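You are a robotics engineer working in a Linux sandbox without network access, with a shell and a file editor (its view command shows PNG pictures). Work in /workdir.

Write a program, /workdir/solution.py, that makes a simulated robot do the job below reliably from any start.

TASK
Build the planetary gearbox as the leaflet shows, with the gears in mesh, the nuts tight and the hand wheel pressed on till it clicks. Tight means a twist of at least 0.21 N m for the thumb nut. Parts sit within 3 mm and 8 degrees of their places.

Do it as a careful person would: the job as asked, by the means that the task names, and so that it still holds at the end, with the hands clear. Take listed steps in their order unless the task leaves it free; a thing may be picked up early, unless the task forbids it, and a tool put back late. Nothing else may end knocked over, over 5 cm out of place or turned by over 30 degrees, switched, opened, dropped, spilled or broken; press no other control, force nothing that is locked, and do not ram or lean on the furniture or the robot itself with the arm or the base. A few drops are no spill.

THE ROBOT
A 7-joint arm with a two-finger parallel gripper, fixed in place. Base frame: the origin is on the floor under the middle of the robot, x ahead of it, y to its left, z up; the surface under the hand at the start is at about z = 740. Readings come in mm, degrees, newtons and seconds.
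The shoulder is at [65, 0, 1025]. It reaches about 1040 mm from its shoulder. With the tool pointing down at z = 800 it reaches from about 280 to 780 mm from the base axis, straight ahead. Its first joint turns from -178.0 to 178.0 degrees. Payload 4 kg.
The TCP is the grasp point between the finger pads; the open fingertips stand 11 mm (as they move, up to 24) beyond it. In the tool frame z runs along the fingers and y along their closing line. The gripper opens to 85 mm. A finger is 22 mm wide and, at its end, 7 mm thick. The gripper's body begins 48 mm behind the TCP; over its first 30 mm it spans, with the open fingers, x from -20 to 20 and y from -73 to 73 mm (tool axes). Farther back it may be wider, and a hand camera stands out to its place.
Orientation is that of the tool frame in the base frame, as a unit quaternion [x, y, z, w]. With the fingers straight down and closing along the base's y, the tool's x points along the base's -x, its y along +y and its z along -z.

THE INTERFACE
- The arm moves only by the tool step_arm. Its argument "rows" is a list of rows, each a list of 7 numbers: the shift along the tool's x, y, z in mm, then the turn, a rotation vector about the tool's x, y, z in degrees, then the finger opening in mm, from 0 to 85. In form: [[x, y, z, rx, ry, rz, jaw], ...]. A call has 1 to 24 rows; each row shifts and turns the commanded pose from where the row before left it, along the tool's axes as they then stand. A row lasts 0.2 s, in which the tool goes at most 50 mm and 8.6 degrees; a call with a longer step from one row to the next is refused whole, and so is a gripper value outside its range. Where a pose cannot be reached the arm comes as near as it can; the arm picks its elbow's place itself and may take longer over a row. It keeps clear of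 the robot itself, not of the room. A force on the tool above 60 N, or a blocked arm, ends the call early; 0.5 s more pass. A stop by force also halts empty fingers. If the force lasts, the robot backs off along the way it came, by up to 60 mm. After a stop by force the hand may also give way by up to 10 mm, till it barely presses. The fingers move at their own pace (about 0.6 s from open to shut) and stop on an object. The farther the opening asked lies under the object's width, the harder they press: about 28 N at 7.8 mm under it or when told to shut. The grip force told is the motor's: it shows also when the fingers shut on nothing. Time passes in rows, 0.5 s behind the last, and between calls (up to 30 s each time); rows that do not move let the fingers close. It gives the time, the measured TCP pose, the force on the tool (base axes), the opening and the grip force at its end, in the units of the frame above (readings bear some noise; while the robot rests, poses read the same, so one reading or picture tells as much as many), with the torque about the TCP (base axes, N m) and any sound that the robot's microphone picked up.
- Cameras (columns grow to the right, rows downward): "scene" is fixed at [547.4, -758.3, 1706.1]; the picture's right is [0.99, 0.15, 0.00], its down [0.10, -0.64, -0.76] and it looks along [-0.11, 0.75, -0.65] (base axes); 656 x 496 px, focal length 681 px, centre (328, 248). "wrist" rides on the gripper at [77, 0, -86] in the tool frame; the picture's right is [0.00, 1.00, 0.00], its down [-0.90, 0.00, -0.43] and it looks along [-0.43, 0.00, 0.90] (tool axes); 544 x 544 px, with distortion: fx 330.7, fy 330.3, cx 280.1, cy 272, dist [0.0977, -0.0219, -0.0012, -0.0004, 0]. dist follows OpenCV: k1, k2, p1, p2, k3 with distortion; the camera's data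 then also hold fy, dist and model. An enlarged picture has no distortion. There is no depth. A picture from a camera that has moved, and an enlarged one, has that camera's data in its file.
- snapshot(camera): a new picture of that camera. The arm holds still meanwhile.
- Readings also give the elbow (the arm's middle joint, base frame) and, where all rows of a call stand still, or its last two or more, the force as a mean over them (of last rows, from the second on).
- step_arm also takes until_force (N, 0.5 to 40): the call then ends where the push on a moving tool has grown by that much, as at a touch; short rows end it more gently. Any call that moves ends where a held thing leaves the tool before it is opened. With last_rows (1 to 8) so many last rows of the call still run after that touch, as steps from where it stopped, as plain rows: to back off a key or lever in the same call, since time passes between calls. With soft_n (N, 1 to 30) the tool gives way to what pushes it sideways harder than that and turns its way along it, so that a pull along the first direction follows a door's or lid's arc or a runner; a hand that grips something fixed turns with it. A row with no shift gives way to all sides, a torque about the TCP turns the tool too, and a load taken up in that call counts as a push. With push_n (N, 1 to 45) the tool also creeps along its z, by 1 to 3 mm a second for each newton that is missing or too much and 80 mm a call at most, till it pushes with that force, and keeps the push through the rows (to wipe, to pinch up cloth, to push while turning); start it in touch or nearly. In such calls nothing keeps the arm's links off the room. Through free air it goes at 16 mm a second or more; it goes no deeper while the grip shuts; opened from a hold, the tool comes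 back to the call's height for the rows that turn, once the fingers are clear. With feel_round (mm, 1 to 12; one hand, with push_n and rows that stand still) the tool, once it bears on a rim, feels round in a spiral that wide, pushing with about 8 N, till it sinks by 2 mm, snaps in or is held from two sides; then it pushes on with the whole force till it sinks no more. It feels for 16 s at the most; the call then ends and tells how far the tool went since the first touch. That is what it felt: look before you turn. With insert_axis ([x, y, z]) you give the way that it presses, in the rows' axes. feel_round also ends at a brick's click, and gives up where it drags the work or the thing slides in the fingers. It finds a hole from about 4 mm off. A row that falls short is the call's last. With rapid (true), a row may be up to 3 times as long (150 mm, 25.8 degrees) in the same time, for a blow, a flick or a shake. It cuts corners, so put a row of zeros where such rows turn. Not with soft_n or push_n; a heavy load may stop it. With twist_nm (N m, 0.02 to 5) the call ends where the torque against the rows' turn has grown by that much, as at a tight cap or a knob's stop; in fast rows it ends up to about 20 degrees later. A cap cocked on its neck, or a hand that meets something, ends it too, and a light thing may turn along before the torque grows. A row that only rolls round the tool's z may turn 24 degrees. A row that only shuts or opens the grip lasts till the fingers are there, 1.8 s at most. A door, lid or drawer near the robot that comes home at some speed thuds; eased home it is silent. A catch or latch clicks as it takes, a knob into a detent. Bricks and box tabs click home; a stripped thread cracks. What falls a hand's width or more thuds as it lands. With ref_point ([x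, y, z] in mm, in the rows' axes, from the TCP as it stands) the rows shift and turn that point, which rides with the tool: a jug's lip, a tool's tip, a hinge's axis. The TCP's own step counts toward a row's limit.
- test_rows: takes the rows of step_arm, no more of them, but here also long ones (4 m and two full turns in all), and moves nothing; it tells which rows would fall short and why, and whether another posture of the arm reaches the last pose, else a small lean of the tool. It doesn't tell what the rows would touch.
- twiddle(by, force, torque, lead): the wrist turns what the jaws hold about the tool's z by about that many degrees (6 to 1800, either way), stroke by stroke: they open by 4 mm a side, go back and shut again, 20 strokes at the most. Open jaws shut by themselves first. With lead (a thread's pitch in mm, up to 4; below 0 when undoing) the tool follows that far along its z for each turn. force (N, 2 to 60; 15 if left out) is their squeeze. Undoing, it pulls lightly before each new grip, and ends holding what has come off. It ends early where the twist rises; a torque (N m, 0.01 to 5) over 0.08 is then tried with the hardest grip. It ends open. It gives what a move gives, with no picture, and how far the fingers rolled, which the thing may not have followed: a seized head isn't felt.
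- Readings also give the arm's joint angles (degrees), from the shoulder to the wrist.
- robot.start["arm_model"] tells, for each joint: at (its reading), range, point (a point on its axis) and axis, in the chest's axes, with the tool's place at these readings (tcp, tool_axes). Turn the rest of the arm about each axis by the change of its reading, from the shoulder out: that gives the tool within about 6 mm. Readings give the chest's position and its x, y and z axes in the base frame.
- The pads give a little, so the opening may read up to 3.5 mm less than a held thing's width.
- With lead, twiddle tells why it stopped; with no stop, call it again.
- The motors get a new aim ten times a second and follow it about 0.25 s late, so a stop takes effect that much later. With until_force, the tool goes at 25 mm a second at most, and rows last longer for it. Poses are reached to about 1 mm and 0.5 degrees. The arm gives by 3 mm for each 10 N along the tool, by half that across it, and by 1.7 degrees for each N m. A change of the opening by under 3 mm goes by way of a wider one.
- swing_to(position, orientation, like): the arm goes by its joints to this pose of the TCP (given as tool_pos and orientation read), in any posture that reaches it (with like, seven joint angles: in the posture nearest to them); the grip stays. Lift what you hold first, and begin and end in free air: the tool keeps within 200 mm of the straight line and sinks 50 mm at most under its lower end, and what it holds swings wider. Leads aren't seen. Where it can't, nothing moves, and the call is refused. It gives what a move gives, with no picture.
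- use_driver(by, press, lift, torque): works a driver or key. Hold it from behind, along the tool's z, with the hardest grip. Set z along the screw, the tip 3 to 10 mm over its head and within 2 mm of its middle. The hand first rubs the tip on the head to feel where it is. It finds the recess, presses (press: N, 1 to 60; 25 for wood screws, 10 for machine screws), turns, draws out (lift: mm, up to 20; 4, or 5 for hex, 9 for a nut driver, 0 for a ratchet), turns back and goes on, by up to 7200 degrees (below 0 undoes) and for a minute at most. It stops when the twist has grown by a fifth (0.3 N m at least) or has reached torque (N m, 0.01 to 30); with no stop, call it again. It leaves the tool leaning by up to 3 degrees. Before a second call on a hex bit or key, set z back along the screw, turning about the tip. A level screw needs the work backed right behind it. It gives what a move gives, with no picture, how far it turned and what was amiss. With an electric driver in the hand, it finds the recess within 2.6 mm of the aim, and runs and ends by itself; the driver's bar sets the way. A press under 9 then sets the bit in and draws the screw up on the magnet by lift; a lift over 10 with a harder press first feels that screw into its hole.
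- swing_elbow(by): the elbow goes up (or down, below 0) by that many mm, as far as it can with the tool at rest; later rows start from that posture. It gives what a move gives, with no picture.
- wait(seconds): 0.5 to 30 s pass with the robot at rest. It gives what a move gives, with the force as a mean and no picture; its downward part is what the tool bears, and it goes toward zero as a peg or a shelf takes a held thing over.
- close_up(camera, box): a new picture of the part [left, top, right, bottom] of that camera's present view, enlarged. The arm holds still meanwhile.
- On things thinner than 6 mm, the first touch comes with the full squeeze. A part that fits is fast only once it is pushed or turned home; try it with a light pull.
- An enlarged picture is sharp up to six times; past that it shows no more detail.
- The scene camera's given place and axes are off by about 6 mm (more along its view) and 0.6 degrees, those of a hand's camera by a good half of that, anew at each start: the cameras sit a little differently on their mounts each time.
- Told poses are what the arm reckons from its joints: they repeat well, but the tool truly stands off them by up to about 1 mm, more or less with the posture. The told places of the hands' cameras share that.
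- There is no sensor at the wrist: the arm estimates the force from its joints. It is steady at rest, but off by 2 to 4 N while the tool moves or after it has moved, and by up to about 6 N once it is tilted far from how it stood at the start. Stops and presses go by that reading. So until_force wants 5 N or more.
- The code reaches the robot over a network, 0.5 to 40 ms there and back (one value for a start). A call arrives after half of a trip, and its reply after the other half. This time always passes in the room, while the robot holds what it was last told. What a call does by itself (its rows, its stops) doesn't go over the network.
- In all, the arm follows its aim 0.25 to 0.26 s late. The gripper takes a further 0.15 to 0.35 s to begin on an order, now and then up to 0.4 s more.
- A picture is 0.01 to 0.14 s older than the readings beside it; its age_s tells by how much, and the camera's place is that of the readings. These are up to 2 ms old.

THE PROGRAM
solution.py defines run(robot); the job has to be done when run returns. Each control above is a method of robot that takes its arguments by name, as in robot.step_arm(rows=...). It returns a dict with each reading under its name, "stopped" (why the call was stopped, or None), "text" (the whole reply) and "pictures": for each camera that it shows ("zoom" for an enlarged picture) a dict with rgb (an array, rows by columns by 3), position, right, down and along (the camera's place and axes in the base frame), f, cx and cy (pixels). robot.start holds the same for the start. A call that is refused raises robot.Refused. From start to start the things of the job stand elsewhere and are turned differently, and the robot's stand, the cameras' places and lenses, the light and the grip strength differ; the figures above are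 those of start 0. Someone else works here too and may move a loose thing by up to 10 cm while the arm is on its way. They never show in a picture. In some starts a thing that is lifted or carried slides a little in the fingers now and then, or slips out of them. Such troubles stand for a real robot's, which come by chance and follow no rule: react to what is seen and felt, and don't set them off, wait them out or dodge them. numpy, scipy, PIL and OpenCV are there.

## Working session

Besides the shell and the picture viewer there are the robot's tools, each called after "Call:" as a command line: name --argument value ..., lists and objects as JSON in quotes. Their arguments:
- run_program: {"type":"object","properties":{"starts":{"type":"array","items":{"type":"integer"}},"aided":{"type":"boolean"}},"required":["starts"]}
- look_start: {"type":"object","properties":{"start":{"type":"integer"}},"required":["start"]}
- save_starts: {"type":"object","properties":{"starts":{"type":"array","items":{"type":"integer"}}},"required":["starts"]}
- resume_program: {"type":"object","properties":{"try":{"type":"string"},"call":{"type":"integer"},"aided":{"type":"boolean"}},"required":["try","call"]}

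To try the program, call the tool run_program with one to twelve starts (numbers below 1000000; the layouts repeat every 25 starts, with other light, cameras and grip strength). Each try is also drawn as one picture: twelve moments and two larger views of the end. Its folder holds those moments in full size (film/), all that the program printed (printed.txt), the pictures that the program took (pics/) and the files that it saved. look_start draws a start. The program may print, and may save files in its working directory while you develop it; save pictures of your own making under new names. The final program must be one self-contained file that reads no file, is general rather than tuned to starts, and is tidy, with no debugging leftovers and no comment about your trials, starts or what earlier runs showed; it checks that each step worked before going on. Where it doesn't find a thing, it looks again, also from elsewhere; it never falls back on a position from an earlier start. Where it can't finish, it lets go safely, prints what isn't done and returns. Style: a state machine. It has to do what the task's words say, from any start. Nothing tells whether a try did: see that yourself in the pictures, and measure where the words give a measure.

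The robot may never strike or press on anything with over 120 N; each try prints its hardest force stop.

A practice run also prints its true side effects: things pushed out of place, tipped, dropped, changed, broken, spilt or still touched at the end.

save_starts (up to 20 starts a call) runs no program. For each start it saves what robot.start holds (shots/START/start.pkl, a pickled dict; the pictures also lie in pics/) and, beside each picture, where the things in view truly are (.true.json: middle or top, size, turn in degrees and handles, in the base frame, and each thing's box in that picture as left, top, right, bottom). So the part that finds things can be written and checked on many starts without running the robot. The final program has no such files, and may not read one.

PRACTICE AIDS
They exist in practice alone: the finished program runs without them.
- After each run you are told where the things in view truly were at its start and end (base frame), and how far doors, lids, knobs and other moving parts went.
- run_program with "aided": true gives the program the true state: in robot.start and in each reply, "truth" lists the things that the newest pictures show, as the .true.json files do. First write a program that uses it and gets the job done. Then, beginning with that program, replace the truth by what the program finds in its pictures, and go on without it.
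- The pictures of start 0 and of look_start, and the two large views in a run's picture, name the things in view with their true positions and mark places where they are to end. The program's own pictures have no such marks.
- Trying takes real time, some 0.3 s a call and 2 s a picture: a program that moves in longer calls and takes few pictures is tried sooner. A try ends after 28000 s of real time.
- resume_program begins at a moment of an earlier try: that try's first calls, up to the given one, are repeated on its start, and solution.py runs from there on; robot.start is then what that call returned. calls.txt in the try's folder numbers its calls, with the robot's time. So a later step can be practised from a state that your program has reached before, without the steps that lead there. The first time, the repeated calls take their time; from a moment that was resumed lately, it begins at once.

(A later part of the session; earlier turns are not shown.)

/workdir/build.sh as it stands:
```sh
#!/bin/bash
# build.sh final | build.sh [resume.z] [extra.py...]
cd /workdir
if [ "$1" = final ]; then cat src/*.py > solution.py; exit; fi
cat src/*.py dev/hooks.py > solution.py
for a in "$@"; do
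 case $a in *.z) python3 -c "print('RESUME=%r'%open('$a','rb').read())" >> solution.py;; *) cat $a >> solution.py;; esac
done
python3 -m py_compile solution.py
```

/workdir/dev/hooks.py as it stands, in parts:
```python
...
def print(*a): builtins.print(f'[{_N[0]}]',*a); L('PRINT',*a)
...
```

Call:
run_program --starts '[24,237,238,239,240,241,242,243,244,245,246,247]'

```text
start 24: the program ran to its end; ended at 1542 s after 653 calls; force stops 0; side effects: none; picture: runs/033_start24/film.png
truly, at the start (base frame, mm): planet carrier middle [230.0, 349.0, 759.0], turned 62.0 degrees; ring gear middle [350.0, 473.0, 748.0], turned 55.0 degrees; sun gear middle [146.0, 663.0, 773.0], turned -1.0 degrees; bearing bridge middle [682.0, 198.0, 744.0], turned 157.0 degrees; planet gear middle [138.0, 506.0, 755.0], turned -96.0 degrees; planet bush middle [545.0, 2.0, 755.0], turned -150.0 degrees; spacer middle [292.0, 267.0, 750.0], turned -112.0 degrees; planet gear middle [253.0, 605.0, 755.0], turned -33.0 degrees; planet bush middle [527.0, 395.0, 755.0], turned 23.0 degrees; spacer middle [465.0, 26.0, 750.0], turned -155.0 degrees; planet gear middle [27.0, 499.0, 755.0], turned 24.0 degrees; planet bush middle [676.0, -70.0, 755.0], turned -5.0 degrees; spacer middle [367.0, 199.0, 750.0], turned 158.0 degrees; thumb nut middle [819.0, 7.0, 747.0], turned -107.0 degrees; thumb nut middle [715.0, 21.0, 747.0], turned -79.0 degrees; thumb nut middle [593.0, -96.0, 747.0], turned 176.0 degrees
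truly, at the end (base frame, mm): planet carrier middle [459.0, 318.0, 771.0], turned -44.0 degrees; ring gear middle [462.0, 308.0, 769.0], turned 75.0 degrees; sun gear middle [452.0, 311.0, 795.0], turned -117.0 degrees; bearing bridge middle [448.0, 329.0, 802.0], turned -165.0 degrees; planet gear middle [418.0, 320.0, 776.0], turned -166.0 degrees; planet bush middle [463.0, 276.0, 776.0], turned 63.0 degrees; spacer middle [434.0, 383.0, 787.0], turned -153.0 degrees; planet gear middle [478.0, 337.0, 776.0], turned -77.0 degrees; planet bush middle [478.0, 337.0, 776.0], turned 12.0 degrees; planet gear middle [463.0, 276.0, 776.0], turned 14.0 degrees; planet bush middle [418.0, 320.0, 776.0], turned -1.0 degrees; spacer middle [401.0, 259.0, 787.0], turned 170.0 degrees; thumb nut middle [524.0, 292.0, 813.0], turned 35.0 degrees; thumb nut middle [433.0, 383.0, 813.0], turned 178.0 degrees; thumb nut middle [400.0, 259.0, 813.0], turned -163.0 degrees; hand wheel middle [452.0, 310.0, 827.0], turned 82.0 degrees
planet bush: slipped from the fingers
planet bush: slipped from the fingers
the gearbox is built

start 237: the program ran to its end; ended at 1650 s after 822 calls; force stops 0; side effects: none; picture: runs/033_start237/film.png
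truly, at the start (base frame, mm): planet carrier middle [106.0, 560.0, 759.0], turned -156.0 degrees; ring gear middle [225.0, 675.0, 748.0], turned -35.0 degrees; sun gear middle [37.0, 697.0, 773.0], turned 38.0 degrees; bearing bridge middle [509.0, 294.0, 744.0], turned -39.0 degrees; planet gear middle [-138.0, 709.0, 755.0], turned -67.0 degrees; planet bush middle [175.0, 503.0, 755.0], turned 45.0 degrees; spacer middle [508.0, 147.0, 750.0], turned 38.0 degrees; planet gear middle [116.0, 860.0, 755.0], turned -170.0 degrees; planet bush middle [446.0, 217.0, 755.0], turned -118.0 degrees; spacer middle [424.0, 153.0, 750.0], turned -49.0 degrees; planet gear middle [-54.0, 620.0, 755.0], turned 17.0 degrees; planet bush middle [541.0, 61.0, 755.0], turned -159.0 degrees; spacer middle [355.0, 200.0, 750.0], turned -88.0 degrees; thumb nut middle [335.0, 253.0, 747.0], turned -37.0 degrees; thumb nut middle [754.0, 355.0, 747.0], turned -29.0 degrees; thumb nut middle [613.0, 185.0, 747.0], turned -61.0 degrees
truly, at the end (base frame, mm): planet carrier middle [349.0, 479.0, 771.0], turned -166.0 degrees; ring gear middle [340.0, 481.0, 769.0], turned -45.0 degrees; sun gear middle [347.0, 488.0, 795.0], turned 57.0 degrees; bearing bridge middle [334.0, 475.0, 802.0], turned -45.0 degrees; planet gear middle [312.0, 498.0, 776.0], turned -164.0 degrees; planet bush middle [312.0, 498.0, 776.0], turned -58.0 degrees; planet gear middle [372.0, 513.0, 776.0], turned -163.0 degrees; planet bush middle [356.0, 453.0, 776.0], turned -69.0 degrees; spacer middle [327.0, 560.0, 787.0], turned -64.0 degrees; planet gear middle [356.0, 454.0, 776.0], turned -13.0 degrees; planet bush middle [372.0, 513.0, 776.0], turned -110.0 degrees; spacer middle [294.0,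 436.0, 787.0], turned 15.0 degrees; thumb nut middle [294.0, 436.0, 813.0], turned -49.0 degrees; thumb nut middle [327.0, 559.0, 813.0], turned -176.0 degrees; thumb nut middle [418.0, 469.0, 813.0], turned 50.0 degrees; hand wheel middle [347.0, 488.0, 826.0], turned -166.0 degrees
planet bush: slipped from the fingers
spacer: slipped from the fingers
thumb nut: stuck above its seat
hand wheel: slipped from the fingers
the gearbox is built

start 238: the program ran to its end; ended at 1419 s after 640 calls; force stops 0; side effects: none; picture: runs/033_start238/film.png
truly, at the start (base frame, mm): planet carrier middle [178.0, 495.0, 759.0], turned 120.0 degrees; ring gear middle [319.0, 685.0, 748.0], turned 29.0 degrees; sun gear middle [133.0, 729.0, 773.0], turned -120.0 degrees; bearing bridge middle [589.0, 340.0, 744.0], turned -72.0 degrees; planet gear middle [-94.0, 693.0, 755.0], turned -151.0 degrees; planet bush middle [531.0, 532.0, 755.0], turned 129.0 degrees; spacer middle [529.0, 19.0, 750.0], turned 169.0 degrees; planet gear middle [116.0, 813.0, 755.0], turned -138.0 degrees; planet bush middle [297.0, 290.0, 755.0], turned -99.0 degrees; spacer middle [314.0, 338.0, 750.0], turned 105.0 degrees; planet gear middle [58.0, 524.0, 755.0], turned -79.0 degrees; planet bush middle [717.0, 183.0, 755.0], turned -43.0 degrees; spacer middle [707.0, 46.0, 750.0], turned -108.0 degrees; thumb nut middle [219.0, 366.0, 747.0], turned 10.0 degrees; thumb nut middle [519.0, 85.0, 747.0], turned -131.0 degrees; thumb nut middle [311.0, 239.0, 747.0], turned -70.0 degrees
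truly, at the end (base frame, mm): planet carrier middle [384.0, 444.0, 771.0], turned -165.0 degrees; ring gear middle [375.0, 446.0, 769.0], turned -45.0 degrees; sun gear middle [382.0, 452.0, 795.0], turned -150.0 degrees; bearing bridge middle [369.0, 440.0, 802.0], turned -45.0 degrees; planet gear middle [347.0, 463.0, 776.0], turned 104.0 degrees; planet bush middle [408.0, 478.0, 776.0], turned 149.0 degrees; planet gear middle [408.0, 478.0, 776.0], turned -165.0 degrees; planet bush middle [347.0, 463.0, 776.0], turned -127.0 degrees; spacer middle [329.0, 401.0, 787.0], turned -179.0 degrees; planet gear middle [391.0, 418.0, 776.0], turned -76.0 degrees; planet bush middle [391.0, 418.0, 776.0], turned 15.0 degrees; spacer middle [454.0, 434.0, 787.0], turned -43.0 degrees; thumb nut middle [362.0, 524.0, 813.0], turned -158.0 degrees; thumb nut middle [453.0, 434.0, 813.0], turned -9.0 degrees; thumb nut middle [329.0, 400.0, 813.0], turned -84.0 degrees; hand wheel middle [382.0, 453.0, 827.0], turned 26.0 degrees
the gearbox is built

start 239: the program ran to its end; ended at 1427 s after 636 calls; force stops 0; side effects: none; picture: runs/033_start239/film.png
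truly, at the start (base frame, mm): planet carrier middle [270.0, 442.0, 759.0], turned -66.0 degrees; ring gear middle [298.0, 789.0, 748.0], turned 138.0 degrees; sun gear middle [234.0, 558.0, 773.0], turned -167.0 degrees; bearing bridge middle [576.0, 354.0, 744.0], turned -127.0 degrees; planet gear middle [189.0, 677.0, 755.0], turned 32.0 degrees; planet bush middle [503.0, 193.0, 755.0], turned 130.0 degrees; spacer middle [421.0, 285.0, 750.0], turned -135.0 degrees; planet gear middle [76.0, 741.0, 755.0], turned -126.0 degrees; planet bush middle [355.0, 367.0, 755.0], turned 57.0 degrees; spacer middle [373.0, 335.0, 750.0], turned 129.0 degrees; planet gear middle [-16.0, 697.0, 755.0], turned -126.0 degrees; planet bush middle [521.0, 539.0, 755.0], turned -30.0 degrees; spacer middle [773.0, 451.0, 750.0], turned -116.0 degrees; thumb nut middle [512.0, 126.0, 747.0], turned 42.0 degrees; thumb nut middle [450.0, 186.0, 747.0], turned 161.0 degrees; thumb nut middle [715.0, 240.0, 747.0], turned -69.0 degrees
truly, at the end (base frame, mm): planet carrier middle [388.0, 530.0, 771.0], turned -44.0 degrees; ring gear middle [391.0, 521.0, 769.0], turned 75.0 degrees; sun gear middle [381.0, 523.0, 795.0], turned 154.0 degrees; bearing bridge middle [377.0, 541.0, 802.0], turned -165.0 degrees; planet gear middle [407.0, 549.0, 776.0], turned 14.0 degrees; planet bush middle [392.0, 489.0, 776.0], turned -158.0 degrees; spacer middle [363.0, 595.0, 787.0], turned -162.0 degrees; planet gear middle [346.0, 532.0, 776.0], turned 163.0 degrees; planet bush middle [346.0, 532.0, 776.0], turned -12.0 degrees; spacer middle [329.0, 471.0, 787.0], turned 139.0 degrees; planet gear middle [392.0, 489.0, 776.0], turned -137.0 degrees; thumb nut middle [362.0,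 595.0, 813.0], turned -98.0 degrees; thumb nut middle [329.0, 471.0, 813.0], turned 157.0 degrees; thumb nut middle [453.0, 504.0, 813.0], turned 47.0 degrees; hand wheel middle [381.0, 523.0, 827.0], turned -97.0 degrees
the gearbox is built

start 240: the program ran to its end; ended at 1453 s after 673 calls; force stops 0; side effects: none; picture: runs/033_start240/film.png
truly, at the start (base frame, mm): planet carrier middle [155.0, 370.0, 759.0], turned -132.0 degrees; ring gear middle [106.0, 549.0, 748.0], turned 39.0 degrees; sun gear middle [36.0, 709.0, 773.0], turned 114.0 degrees; bearing bridge middle [471.0, 316.0, 744.0], turned -37.0 degrees; planet gear middle [-124.0, 717.0, 755.0], turned 170.0 degrees; planet bush middle [231.0, 306.0, 755.0], turned 16.0 degrees; spacer middle [540.0, 201.0, 750.0], turned -65.0 degrees; planet gear middle [-23.0, 603.0, 755.0], turned -83.0 degrees; planet bush middle [392.0, 123.0, 755.0], turned 88.0 degrees; spacer middle [521.0, 116.0, 750.0], turned 3.0 degrees; planet gear middle [-24.0, 493.0, 755.0], turned 26.0 degrees; planet bush middle [567.0, 405.0, 755.0], turned -83.0 degrees; spacer middle [571.0, 135.0, 750.0], turned -12.0 degrees; thumb nut middle [599.0, 227.0, 747.0], turned -136.0 degrees; thumb nut middle [243.0, 220.0, 747.0], turned 75.0 degrees; thumb nut middle [676.0, 268.0, 747.0], turned -178.0 degrees
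truly, at the end (base frame, mm): planet carrier middle [318.0, 459.0, 771.0], turned -45.0 degrees; ring gear middle [321.0, 450.0, 769.0], turned 75.0 degrees; sun gear middle [311.0, 452.0, 795.0], turned 92.0 degrees; bearing bridge middle [298.0, 439.0, 802.0], turned -45.0 degrees; planet gear middle [337.0, 478.0, 776.0], turned 164.0 degrees; planet bush middle [277.0, 462.0, 776.0], turned -15.0 degrees; spacer middle [383.0, 433.0, 787.0], turned -28.0 degrees; planet gear middle [276.0, 462.0, 776.0], turned -165.0 degrees; planet bush middle [321.0, 418.0, 776.0], turned 159.0 degrees; spacer middle [259.0, 400.0, 787.0], turned 124.0 degrees; planet gear middle [321.0, 417.0, 776.0], turned 14.0 degrees; planet bush middle [337.0, 478.0, 776.0], turned -91.0 degrees; thumb nut middle [382.0, 434.0, 813.0], turned -21.0 degrees; thumb nut middle [259.0, 400.0, 813.0], turned 46.0 degrees; thumb nut middle [292.0, 524.0, 813.0], turned 11.0 degrees; hand wheel middle [311.0, 453.0, 827.0], turned -62.0 degrees
planet gear: slipped from the fingers
bearing bridge: slipped from the fingers
the gearbox is built

start 241: the program ran to its end; ended at 1408 s after 620 calls; force stops 0; side effects: none; picture: runs/033_start241/film.png
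truly, at the start (base frame, mm): planet carrier middle [101.0, 473.0, 759.0], turned -121.0 degrees; ring gear middle [212.0, 632.0, 748.0], turned 28.0 degrees; sun gear middle [429.0, 651.0, 773.0], turned -152.0 degrees; bearing bridge middle [621.0, 345.0, 744.0], turned 41.0 degrees; planet gear middle [22.0, 776.0, 755.0], turned -152.0 degrees; planet bush middle [282.0, 269.0, 755.0], turned -98.0 degrees; spacer middle [475.0, 157.0, 750.0], turned 57.0 degrees; planet gear middle [12.0, 583.0, 755.0], turned -133.0 degrees; planet bush middle [561.0, 140.0, 755.0], turned -41.0 degrees; spacer middle [298.0, 326.0, 750.0], turned -37.0 degrees; planet gear middle [268.0, 876.0, 755.0], turned -161.0 degrees; planet bush middle [631.0, 212.0, 755.0], turned -9.0 degrees; spacer middle [519.0, 178.0, 750.0], turned -144.0 degrees; thumb nut middle [575.0, 228.0, 747.0], turned -9.0 degrees; thumb nut middle [752.0, 321.0, 747.0], turned 146.0 degrees; thumb nut middle [654.0, 172.0, 747.0], turned -137.0 degrees
truly, at the end (base frame, mm): planet carrier middle [388.0, 460.0, 771.0], turned -44.0 degrees; ring gear middle [391.0, 451.0, 769.0], turned 75.0 degrees; sun gear middle [382.0, 453.0, 795.0], turned -115.0 degrees; bearing bridge middle [399.0, 448.0, 802.0], turned 75.0 degrees; planet gear middle [346.0, 462.0, 776.0], turned 133.0 degrees; planet bush middle [347.0, 462.0, 776.0], turned -140.0 degrees; spacer middle [363.0, 525.0, 787.0], turned 46.0 degrees; planet gear middle [392.0, 419.0, 776.0], turned -138.0 degrees; planet bush middle [392.0, 418.0, 776.0], turned 18.0 degrees; spacer middle [329.0, 400.0, 787.0], turned -33.0 degrees; planet gear middle [406.0, 479.0, 776.0], turned -168.0 degrees; planet bush middle [407.0, 479.0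, 776.0], turned 80.0 degrees; thumb nut middle [329.0, 400.0, 813.0], turned -22.0 degrees; thumb nut middle [362.0, 524.0, 813.0], turned 27.0 degrees; thumb nut middle [453.0, 434.0, 813.0], turned -14.0 degrees; hand wheel middle [382.0, 453.0, 827.0], turned -142.0 degrees
sun gear: slipped from the fingers
the gearbox is built

start 242: the program ran to its end; ended at 1290 s after 556 calls; force stops 0; side effects: none; picture: runs/033_start242/film.png
truly, at the start (base frame, mm): planet carrier middle [220.0, 398.0, 759.0], turned -69.0 degrees; ring gear middle [328.0, 520.0, 748.0], turned -148.0 degrees; sun gear middle [183.0, 636.0, 773.0], turned -136.0 degrees; bearing bridge middle [723.0, 251.0, 744.0], turned 136.0 degrees; planet gear middle [321.0, 273.0, 755.0], turned -111.0 degrees; planet bush middle [318.0, 366.0, 755.0], turned 79.0 degrees; spacer middle [688.0, 116.0, 750.0], turned 86.0 degrees; planet gear middle [117.0, 544.0, 755.0], turned -122.0 degrees; planet bush middle [627.0, 410.0, 755.0], turned 72.0 degrees; spacer middle [375.0, 224.0, 750.0], turned -84.0 degrees; planet gear middle [278.0, 668.0, 755.0], turned 153.0 degrees; planet bush middle [591.0, -23.0, 755.0], turned 124.0 degrees; spacer middle [485.0, 193.0, 750.0], turned -76.0 degrees; thumb nut middle [843.0, 127.0, 747.0], turned -85.0 degrees; thumb nut middle [611.0, 48.0, 747.0], turned -148.0 degrees; thumb nut middle [456.0, 73.0, 747.0], turned 132.0 degrees
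truly, at the end (base frame, mm): planet carrier middle [490.0, 338.0, 771.0], turned -165.0 degrees; ring gear middle [485.0, 355.0, 769.0], turned -165.0 degrees; sun gear middle [488.0, 347.0, 795.0], turned -119.0 degrees; bearing bridge middle [483.0, 365.0, 802.0], turned -165.0 degrees; planet gear middle [497.0, 313.0, 776.0], turned -76.0 degrees; planet bush middle [453.0, 356.0, 776.0], turned 76.0 degrees; spacer middle [560.0, 328.0, 787.0], turned 153.0 degrees; planet gear middle [453.0, 355.0, 776.0], turned 165.0 degrees; planet bush middle [513.0, 372.0, 776.0], turned 72.0 degrees; spacer middle [436.0, 295.0, 787.0], turned -87.0 degrees; planet gear middle [513.0, 372.0, 776.0], turned 105.0 degrees; planet bush middle [497.0, 313.0, 776.0], turned -148.0 degrees; thumb nut middle [559.0, 328.0, 813.0], turned 42.0 degrees; thumb nut middle [469.0, 418.0, 813.0], turned 112.0 degrees; thumb nut middle [435.0, 294.0, 813.0], turned 138.0 degrees; hand wheel middle [488.0, 347.0, 827.0], turned -54.0 degrees
the gearbox is built

start 243: the program ran to its end; ended at 2224 s after 1133 calls; force stops 0; side effects: gb nut is still touched; picture: runs/033_start243/film.png
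truly, at the start (base frame, mm): planet carrier middle [192.0, 531.0, 759.0], turned 146.0 degrees; ring gear middle [373.0, 629.0, 748.0], turned -121.0 degrees; sun gear middle [251.0, 808.0, 773.0], turned 110.0 degrees; bearing bridge middle [618.0, 277.0, 744.0], turned 118.0 degrees; planet gear middle [178.0, 408.0, 755.0], turned -79.0 degrees; planet bush middle [698.0, 68.0, 755.0], turned 66.0 degrees; spacer middle [579.0, 18.0, 750.0], turned -163.0 degrees; planet gear middle [132.0, 804.0, 755.0], turned 104.0 degrees; planet bush middle [547.0, 497.0, 755.0], turned 115.0 degrees; spacer middle [507.0, 191.0, 750.0], turned 104.0 degrees; planet gear middle [8.0, 653.0, 755.0], turned -34.0 degrees; planet bush middle [748.0, 214.0, 755.0], turned 126.0 degrees; spacer middle [411.0, 169.0, 750.0], turned -22.0 degrees; thumb nut middle [481.0, 118.0, 747.0], turned -167.0 degrees; thumb nut middle [786.0, 324.0, 747.0], turned 148.0 degrees; thumb nut middle [632.0, 65.0, 747.0], turned -35.0 degrees
truly, at the end (base frame, mm): planet carrier middle [444.0, 384.0, 771.0], turned 74.0 degrees; ring gear middle [450.0, 392.0, 769.0], turned -165.0 degrees; sun gear middle [453.0, 382.0, 795.0], turned 147.0 degrees; bearing bridge middle [448.0, 400.0, 802.0], turned -165.0 degrees; planet gear middle [462.0, 348.0, 776.0], turned -75.0 degrees; planet bush middle [462.0, 347.0, 776.0], turned 130.0 degrees; spacer middle [524.0, 363.0, 787.0], turned -90.0 degrees; planet gear middle [478.0, 408.0, 776.0], turned 47.0 degrees; planet bush middle [478.0, 407.0, 776.0], turned 107.0 degrees; spacer middle [433.0, 454.0, 787.0], turned 93.0 degrees; planet gear middle [418.0, 392.0, 776.0], turned -133.0 degrees; planet bush middle [418.0, 392.0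, 776.0], turned 116.0 degrees; spacer middle [400.0, 330.0, 787.0], turned -1.0 degrees; thumb nut middle [400.0, 330.0, 813.0], turned -172.0 degrees; thumb nut middle [524.0, 363.0, 813.0], turned -90.0 degrees; hand wheel middle [787.0, 43.0, 749.0], turned 86.0 degrees
planet bush: stuck above its seat
thumb nut: still turns freely
thumb nut: not fast
thumb nut: stuck above its seat
thumb nut: stuck above its seat
thumb nut: stuck above its seat
thumb nut: stuck above its seat
thumb nut: slipped from the fingers
thumb nut: not in sight
thumb nut: stuck above its seat
thumb nut: not in sight
thumb nut: not in sight
thumb nut: not in sight
thumb nut: not in sight
not done: thumb nut, hand wheel

start 244: the program ran to its end; ended at 1392 s after 611 calls; force stops 0; side effects: none; picture: runs/033_start244/film.png
truly, at the start (base frame, mm): planet carrier middle [130.0, 437.0, 759.0], turned -64.0 degrees; ring gear middle [42.0, 713.0, 748.0], turned -100.0 degrees; sun gear middle [89.0, 538.0, 773.0], turned -58.0 degrees; bearing bridge middle [520.0, 284.0, 744.0], turned 30.0 degrees; planet gear middle [-28.0, 535.0, 755.0], turned 23.0 degrees; planet bush middle [399.0, 603.0, 755.0], turned -116.0 degrees; spacer middle [425.0, 108.0, 750.0], turned 89.0 degrees; planet gear middle [300.0, 586.0, 755.0], turned 56.0 degrees; planet bush middle [445.0, 141.0, 755.0], turned -167.0 degrees; spacer middle [426.0, 190.0, 750.0], turned 147.0 degrees; planet gear middle [216.0, 514.0, 755.0], turned -151.0 degrees; planet bush middle [318.0, 293.0, 755.0], turned 149.0 degrees; spacer middle [487.0, 45.0, 750.0], turned 66.0 degrees; thumb nut middle [590.0, 47.0, 747.0], turned 170.0 degrees; thumb nut middle [657.0, 225.0, 747.0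], turned 111.0 degrees; thumb nut middle [335.0, 229.0, 747.0], turned -29.0 degrees
truly, at the end (base frame, mm): planet carrier middle [353.0, 424.0, 771.0], turned -45.0 degrees; ring gear middle [340.0, 411.0, 769.0], turned -45.0 degrees; sun gear middle [346.0, 417.0, 795.0], turned -58.0 degrees; bearing bridge middle [365.0, 413.0, 802.0], turned 75.0 degrees; planet gear middle [356.0, 383.0, 776.0], turned 15.0 degrees; planet bush middle [372.0, 443.0, 776.0], turned -142.0 degrees; spacer middle [294.0, 365.0, 787.0], turned 125.0 degrees; planet gear middle [372.0, 443.0, 776.0], turned 44.0 degrees; planet bush middle [356.0, 383.0, 776.0], turned -112.0 degrees; planet gear middle [311.0, 427.0, 776.0], turned 164.0 degrees; planet bush middle [312.0, 427.0, 776.0], turned 122.0 degrees; spacer middle [418.0, 398.0, 787.0], turned 75.0 degrees; thumb nut middle [327.0, 489.0, 813.0], turned 59.0 degrees; thumb nut middle [418.0, 398.0, 813.0], turned -151.0 degrees; thumb nut middle [294.0, 365.0, 813.0], turned -53.0 degrees; hand wheel middle [346.0, 417.0, 826.0], turned 179.0 degrees
spacer: slipped from the fingers
spacer: not seen standing there
the gearbox is built

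start 245: the program ran to its end; ended at 1692 s after 845 calls; force stops 0; side effects: none; picture: runs/033_start245/film.png
truly, at the start (base frame, mm): planet carrier middle [205.0, 468.0, 759.0], turned -17.0 degrees; ring gear middle [241.0, 654.0, 748.0], turned -52.0 degrees; sun gear middle [159.0, 796.0, 773.0], turned -179.0 degrees; bearing bridge middle [574.0, 248.0, 744.0], turned 46.0 degrees; planet gear middle [-33.0, 666.0, 755.0], turned 178.0 degrees; planet bush middle [551.0, 458.0, 755.0], turned -72.0 degrees; spacer middle [294.0, 292.0, 750.0], turned -178.0 degrees; planet gear middle [76.0, 754.0, 755.0], turned -15.0 degrees; planet bush middle [534.0, 539.0, 755.0], turned 85.0 degrees; spacer middle [814.0, 242.0, 750.0], turned 35.0 degrees; planet gear middle [62.0, 517.0, 755.0], turned 49.0 degrees; planet bush middle [664.0, 155.0, 755.0], turned 43.0 degrees; spacer middle [743.0, 207.0, 750.0], turned 37.0 degrees; thumb nut middle [802.0, 108.0, 747.0], turned -69.0 degrees; thumb nut middle [675.0, 33.0, 747.0], turned -86.0 degrees; thumb nut middle [622.0, 102.0, 747.0], turned 108.0 degrees
truly, at the end (base frame, mm): planet carrier middle [373.0, 455.0, 771.0], turned 74.0 degrees; ring gear middle [375.0, 446.0, 769.0], turned -45.0 degrees; sun gear middle [382.0, 453.0, 795.0], turned 115.0 degrees; bearing bridge middle [400.0, 449.0, 802.0], turned 75.0 degrees; planet gear middle [347.0, 462.0, 776.0], turned 77.0 degrees; planet bush middle [347.0, 463.0, 776.0], turned -92.0 degrees; spacer middle [330.0, 400.0, 787.0], turned -175.0 degrees; planet gear middle [408.0, 477.0, 776.0], turned -43.0 degrees; planet bush middle [408.0, 478.0, 776.0], turned 107.0 degrees; planet gear middle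 [391.0, 418.0, 776.0], turned 49.0 degrees; planet bush middle [391.0, 418.0, 776.0], turned 106.0 degrees; spacer middle [454.0, 434.0, 787.0], turned 93.0 degrees; thumb nut middle [453.0, 434.0, 813.0], turned 63.0 degrees; thumb nut middle [329.0, 400.0, 813.0], turned -77.0 degrees; thumb nut middle [362.0, 524.0, 813.0], turned 7.0 degrees; hand wheel middle [382.0, 453.0, 827.0], turned -34.0 degrees
ring gear: not under the hand
planet gear: slipped from the fingers
spacer: slipped from the fingers
the gearbox is built

start 246: the program ran to its end; ended at 1430 s after 645 calls; force stops 0; side effects: none; picture: runs/033_start246/film.png
truly, at the start (base frame, mm): planet carrier middle [179.0, 430.0, 759.0], turned -112.0 degrees; ring gear middle [367.0, 624.0, 748.0], turned 141.0 degrees; sun gear middle [573.0, 502.0, 773.0], turned -179.0 degrees; bearing bridge middle [667.0, 312.0, 744.0], turned -58.0 degrees; planet gear middle [224.0, 807.0, 755.0], turned -113.0 degrees; planet bush middle [271.0, 405.0, 755.0], turned -9.0 degrees; spacer middle [258.0, 327.0, 750.0], turned 25.0 degrees; planet gear middle [197.0, 701.0, 755.0], turned -161.0 degrees; planet bush middle [468.0, 223.0, 755.0], turned -31.0 degrees; spacer middle [634.0, 187.0, 750.0], turned -61.0 degrees; planet gear middle [83.0, 657.0, 755.0], turned -117.0 degrees; planet bush middle [747.0, 17.0, 755.0], turned -136.0 degrees; spacer middle [443.0, 191.0, 750.0], turned 90.0 degrees; thumb nut middle [675.0, 54.0, 747.0], turned 64.0 degrees; thumb nut middle [644.0, 6.0, 747.0], turned -79.0 degrees; thumb nut middle [545.0, 78.0, 747.0], turned 149.0 degrees
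truly, at the end (base frame, mm): planet carrier middle [443.0, 384.0, 771.0], turned 75.0 degrees; ring gear middle [461.0, 379.0, 769.0], turned 75.0 degrees; sun gear middle [452.0, 382.0, 795.0], turned 151.0 degrees; bearing bridge middle [439.0, 369.0, 802.0], turned -45.0 degrees; planet gear middle [477.0, 407.0, 776.0], turned -165.0 degrees; planet bush middle [417.0, 391.0, 776.0], turned -67.0 degrees; planet gear middle [461.0, 347.0, 776.0], turned -136.0 degrees; planet bush middle [461.0, 347.0, 776.0], turned -47.0 degrees; spacer middle [524.0, 363.0, 787.0], turned 0.0 degrees; planet gear middle [417.0, 391.0, 776.0], turned 165.0 degrees; planet bush middle [477.0, 407.0, 776.0], turned -94.0 degrees; spacer middle [401.0, 330.0, 787.0], turned 106.0 degrees; thumb nut middle [524.0, 363.0, 813.0], turned -172.0 degrees; thumb nut middle [433.0, 453.0, 813.0], turned -176.0 degrees; thumb nut middle [400.0, 330.0, 813.0], turned 148.0 degrees; hand wheel middle [452.0, 381.0, 827.0], turned -32.0 degrees
planet carrier: slipped from the fingers
planet gear: slipped from the fingers
planet gear: slipped from the fingers
the gearbox is built

start 247: the program ran to its end; ended at 1310 s after 576 calls; force stops 0; side effects: none; picture: runs/033_start247/film.png
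truly, at the start (base frame, mm): planet carrier middle [488.0, 630.0, 759.0], turned -113.0 degrees; ring gear middle [642.0, 414.0, 748.0], turned -176.0 degrees; sun gear middle [303.0, 462.0, 773.0], turned 154.0 degrees; bearing bridge middle [661.0, -85.0, 744.0], turned 90.0 degrees; planet gear middle [605.0, 537.0, 755.0], turned -85.0 degrees; planet bush middle [351.0, -96.0, 755.0], turned 29.0 degrees; spacer middle [372.0, -291.0, 750.0], turned -1.0 degrees; planet gear middle [463.0, 454.0, 755.0], turned -89.0 degrees; planet bush middle [458.0, 35.0, 755.0], turned 112.0 degrees; spacer middle [395.0, 187.0, 750.0], turned 157.0 degrees; planet gear middle [507.0, 390.0, 755.0], turned 174.0 degrees; planet bush middle [400.0, 144.0, 755.0], turned -139.0 degrees; spacer middle [364.0, 279.0, 750.0], turned -38.0 degrees; thumb nut middle [554.0, 35.0, 747.0], turned 68.0 degrees; thumb nut middle [604.0, 42.0, 747.0], turned -167.0 degrees; thumb nut middle [690.0, -229.0, 747.0], turned -97.0 degrees
truly, at the end (base frame, mm): planet carrier middle [549.0, 200.0, 771.0], turned -90.0 degrees; ring gear middle [545.0, 208.0, 769.0], turned 150.0 degrees; sun gear middle [540.0, 200.0, 795.0], turned 136.0 degrees; bearing bridge middle [550.0, 216.0, 802.0], turned 150.0 degrees; planet gear middle [576.0, 200.0, 776.0], turned -120.0 degrees; planet bush middle [523.0, 169.0, 776.0], turned 86.0 degrees; planet gear middle [522.0, 169.0, 776.0], turned -92.0 degrees; planet bush middle [576.0, 200.0, 776.0], turned 160.0 degrees; spacer middle [466.0, 200.0, 787.0], turned 131.0 degrees; planet gear middle [522.0, 231.0, 776.0], turned 89.0 degrees; planet bush middle [523.0, 231.0, 776.0], turned 144.0 degrees; spacer middle [577.0, 264.0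, 787.0], turned -99.0 degrees; thumb nut middle [466.0, 200.0, 813.0], turned 39.0 degrees; thumb nut middle [577.0, 136.0, 813.0], turned -86.0 degrees; thumb nut middle [577.0, 264.0, 813.0], turned -51.0 degrees; hand wheel middle [540.0, 200.0, 827.0], turned -169.0 degrees
planet gear: not under the hand
the gearbox is built
```

```bash
cd /workdir; grep -n twiddle runs/033_start243/calls.txt | awk '{printf "%s ",$1}' | sed 's/[0-9]*://g'; echo; python3 - <<'E'
import glob
from PIL import Image, ImageDraw
calls=[l.split() for l in open('runs/033_start243/calls.txt')]
pc=[int(c[0]) for c in calls if c[3] in('snapshot','close_up')]
fs=sorted([f for f in glob.glob('runs/033_start243/pics/*.png') if '000_' not in f[-14:-9] or '1000_' in f],key=lambda f:int(f.split('/')[-1].split('_')[0]))
print(len(pc),len(fs))
tw=[int(c[0]) for c in calls if c[3]=='twiddle']
sel=[(n,f) for n,f in zip(pc,fs) if n>tw[0]-6][:48]
print([n for n,_ in sel])
W=Image.new('RGB',(1600,1200))
for k,(n,f) in enumerate(sel):
    im=Image.open(f).convert('RGB').resize((200,200)); ImageDraw.Draw(im).text((2,2),str(n),fill='yellow'); W.paste(im,(k%8*200,k//8*200))
W.save('tmp/a.png')
E
```

```text
460 463 465 604 605 606 607 633 860 862 864 
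261 261
[456, 457, 613, 616, 619, 622, 625, 628, 648, 651, 652, 655, 663, 664, 670, 671, 677, 685, 686, 689, 696, 697, 703, 704, 710, 718, 719, 722, 732, 736, 739, 742, 746, 749, 752, 756, 759, 762, 766, 769, 772, 776, 779, 782, 787, 790, 793, 796]
```

View /workdir/tmp/a.png

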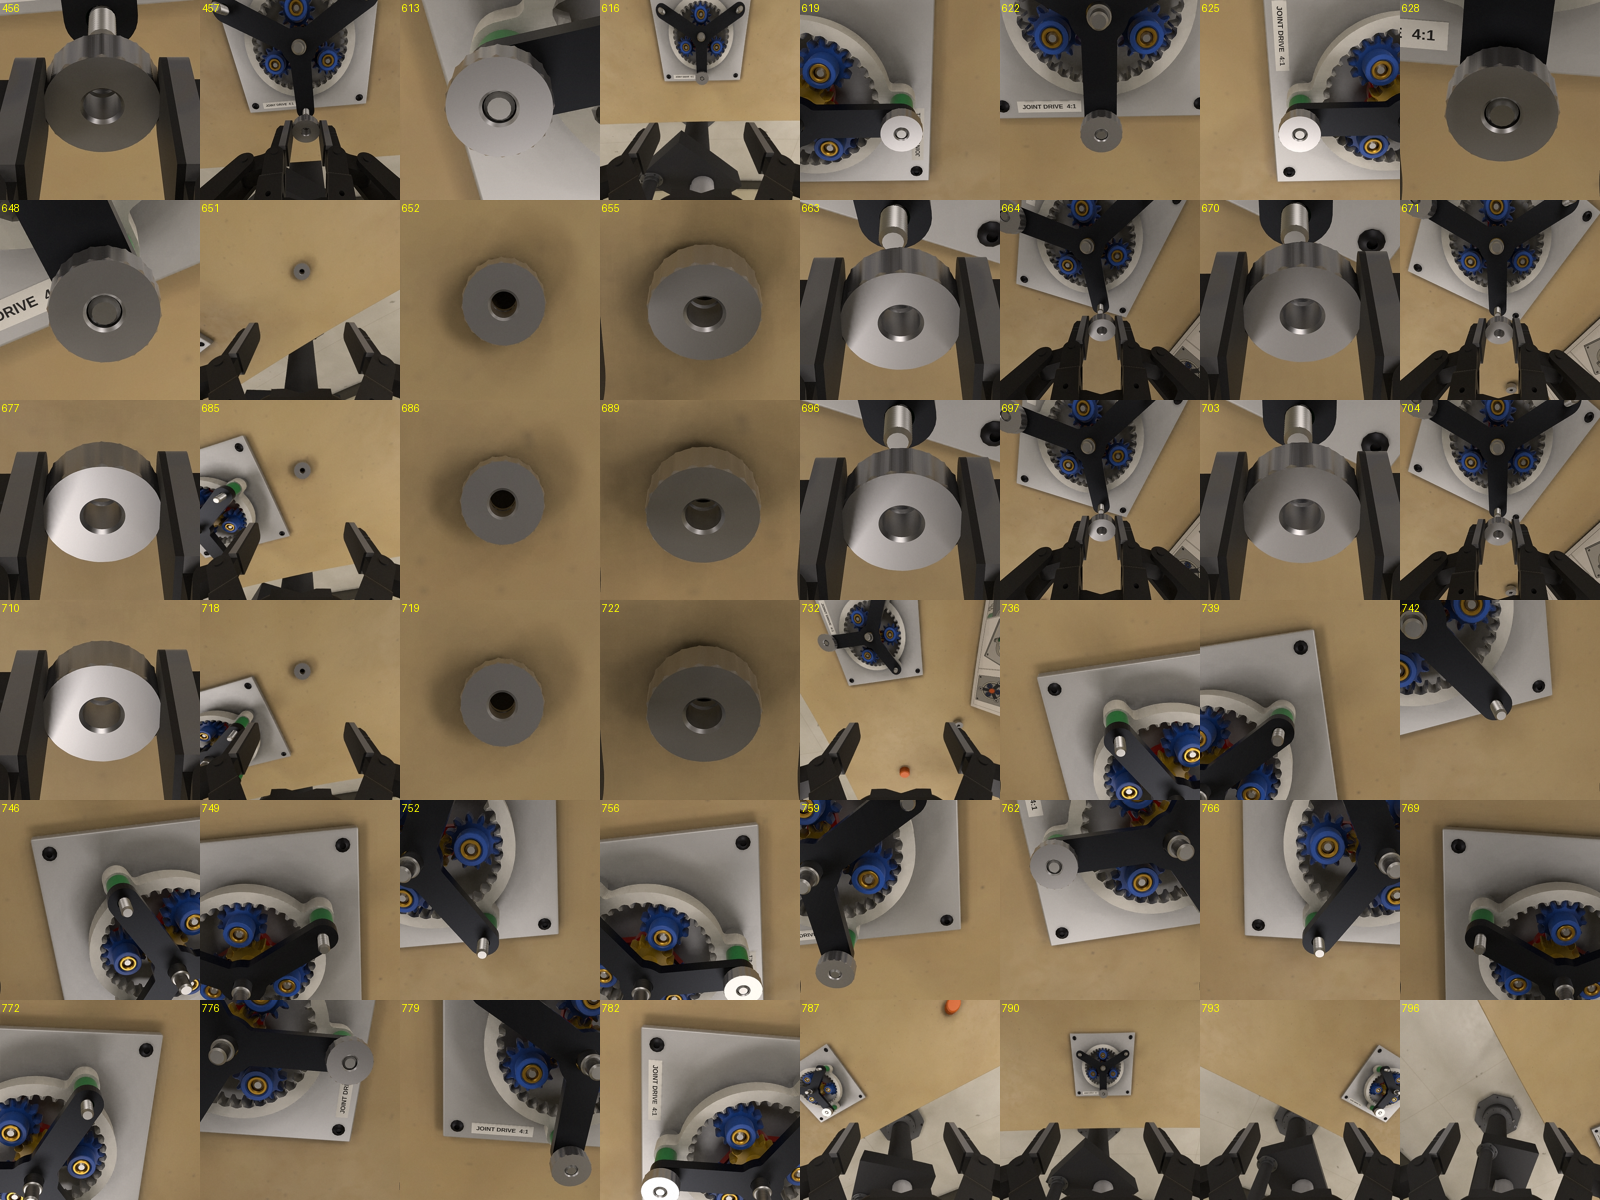

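```bash
cd /workdir && ./build.sh; sed -n '720,734p' runs/033_start243/calls.txt | tr '\n' ';'; sed -n '458,472p' runs/033_start243/calls.txt | tr '\n' ';'; sed -n '602,612p' runs/033_start243/calls.txt | tr '\n' ';'
```

```text
720 1227.3 s step_arm;721 1228.5 s wait;722 1228.5 s close_up;723 1229.4 s step_arm;724 1230.7 s step_arm;725 1232.0 s step_arm;726 1233.1 s step_arm;727 1237.6 s step_arm;728 1239.0 s step_arm;729 1240.1 s step_arm;730 1242.4 s step_arm;731 1243.6 s wait;732 1243.7 s snapshot;733 1249.4 s step_arm;734 1250.8 s step_arm;458 704.5 s step_arm;459 707.0 s step_arm;460 770.9 s twiddle;461 776.2 s step_arm;462 778.0 s step_arm;463 842.6 s twiddle;464 848.0 s step_arm;465 878.3 s twiddle;466 880.4 s step_arm;467 882.1 s step_arm;468 882.8 s step_arm;469 884.0 s step_arm;470 885.5 s step_arm;471 886.2 s step_arm;472 887.7 s step_arm;602 1038.5 s step_arm;603 1041.4 s step_arm;604 1044.0 s twiddle;605 1046.1 s twiddle;606 1048.1 s twiddle;607 1050.1 s twiddle;608 1051.4 s step_arm;609 1052.5 s step_arm;610 1053.3 s step_arm;611 1054.5 s step_arm;612 1055.7 s wait;
```

Call:
run_program --starts '[243]' --aided true

```text
start 243: the program ran to its end; ended at 1685 s after 769 calls; force stops 0; side effects: none; picture: runs/034_start243/film.png
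truly, at the start (base frame, mm): planet carrier middle [192.0, 531.0, 759.0], turned 146.0 degrees; ring gear middle [373.0, 629.0, 748.0], turned -121.0 degrees; sun gear middle [251.0, 808.0, 773.0], turned 110.0 degrees; bearing bridge middle [618.0, 277.0, 744.0], turned 118.0 degrees; planet gear middle [178.0, 408.0, 755.0], turned -79.0 degrees; planet bush middle [698.0, 68.0, 755.0], turned 66.0 degrees; spacer middle [579.0, 18.0, 750.0], turned -163.0 degrees; planet gear middle [132.0, 804.0, 755.0], turned 104.0 degrees; planet bush middle [547.0, 497.0, 755.0], turned 115.0 degrees; spacer middle [507.0, 191.0, 750.0], turned 104.0 degrees; planet gear middle [8.0, 653.0, 755.0], turned -34.0 degrees; planet bush middle [748.0, 214.0, 755.0], turned 126.0 degrees; spacer middle [411.0, 169.0, 750.0], turned -22.0 degrees; thumb nut middle [481.0, 118.0, 747.0], turned -167.0 degrees; thumb nut middle [786.0, 324.0, 747.0], turned 148.0 degrees; thumb nut middle [632.0, 65.0, 747.0], turned -35.0 degrees
truly, at the end (base frame, mm): planet carrier middle [444.0, 384.0, 771.0], turned 75.0 degrees; ring gear middle [450.0, 392.0, 769.0], turned -165.0 degrees; sun gear middle [453.0, 382.0, 795.0], turned 122.0 degrees; bearing bridge middle [448.0, 400.0, 802.0], turned -165.0 degrees; planet gear middle [462.0, 348.0, 776.0], turned -76.0 degrees; planet bush middle [462.0, 348.0, 776.0], turned 136.0 degrees; spacer middle [524.0, 363.0, 787.0], turned -100.0 degrees; planet gear middle [478.0, 409.0, 776.0], turned 44.0 degrees; planet bush middle [478.0, 408.0, 776.0], turned 114.0 degrees; planet gear middle [418.0, 392.0, 776.0], turned -137.0 degrees; planet bush middle [418.0, 392.0, 776.0], turned 110.0 degrees; spacer middle [401.0, 330.0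, 787.0], turned 2.0 degrees; thumb nut middle [400.0, 330.0, 813.0], turned -180.0 degrees; thumb nut middle [433.0, 453.0, 813.0], turned -101.0 degrees; thumb nut middle [524.0, 363.0, 813.0], turned -158.0 degrees; hand wheel middle [453.0, 382.0, 827.0], turned 129.0 degrees
[500] thumb nut: stuck above its seat
[507] thumb nut: stuck above its seat
[590] thumb nut: slipped from the fingers
[599] thumb nut: not seen standing there
[616] thumb nut: slipped from the fingers
[626] thumb nut: not seen standing there
[769] the gearbox is built
```

```bash
cd /workdir && ls && md5sum solution.py final_033.py && wc -l src/*
```

```text
__pycache__
build.sh
dev
final_029.py
final_033.py
lg.sh
mont.py
pics
runs
shots
solution.py
src
src_v13
src_v15
src_v18
src_v26
src_v28
src_v32
start0
t.py
tmp
95d552f4aca9c07bd919cef7fcda1b83  solution.py
f05087d91d7ec3ef80caf34da2c2b1b9  final_033.py
   95 src/10_geom.py
  153 src/20_shape.py
  219 src/25_parts.py
  110 src/30_view.py
   86 src/40_fit.py
  203 src/50_find.py
  117 src/55_hunt.py
  210 src/60_arm.py
  284 src/70_bench.py
  493 src/80_job.py
 1970 total
```

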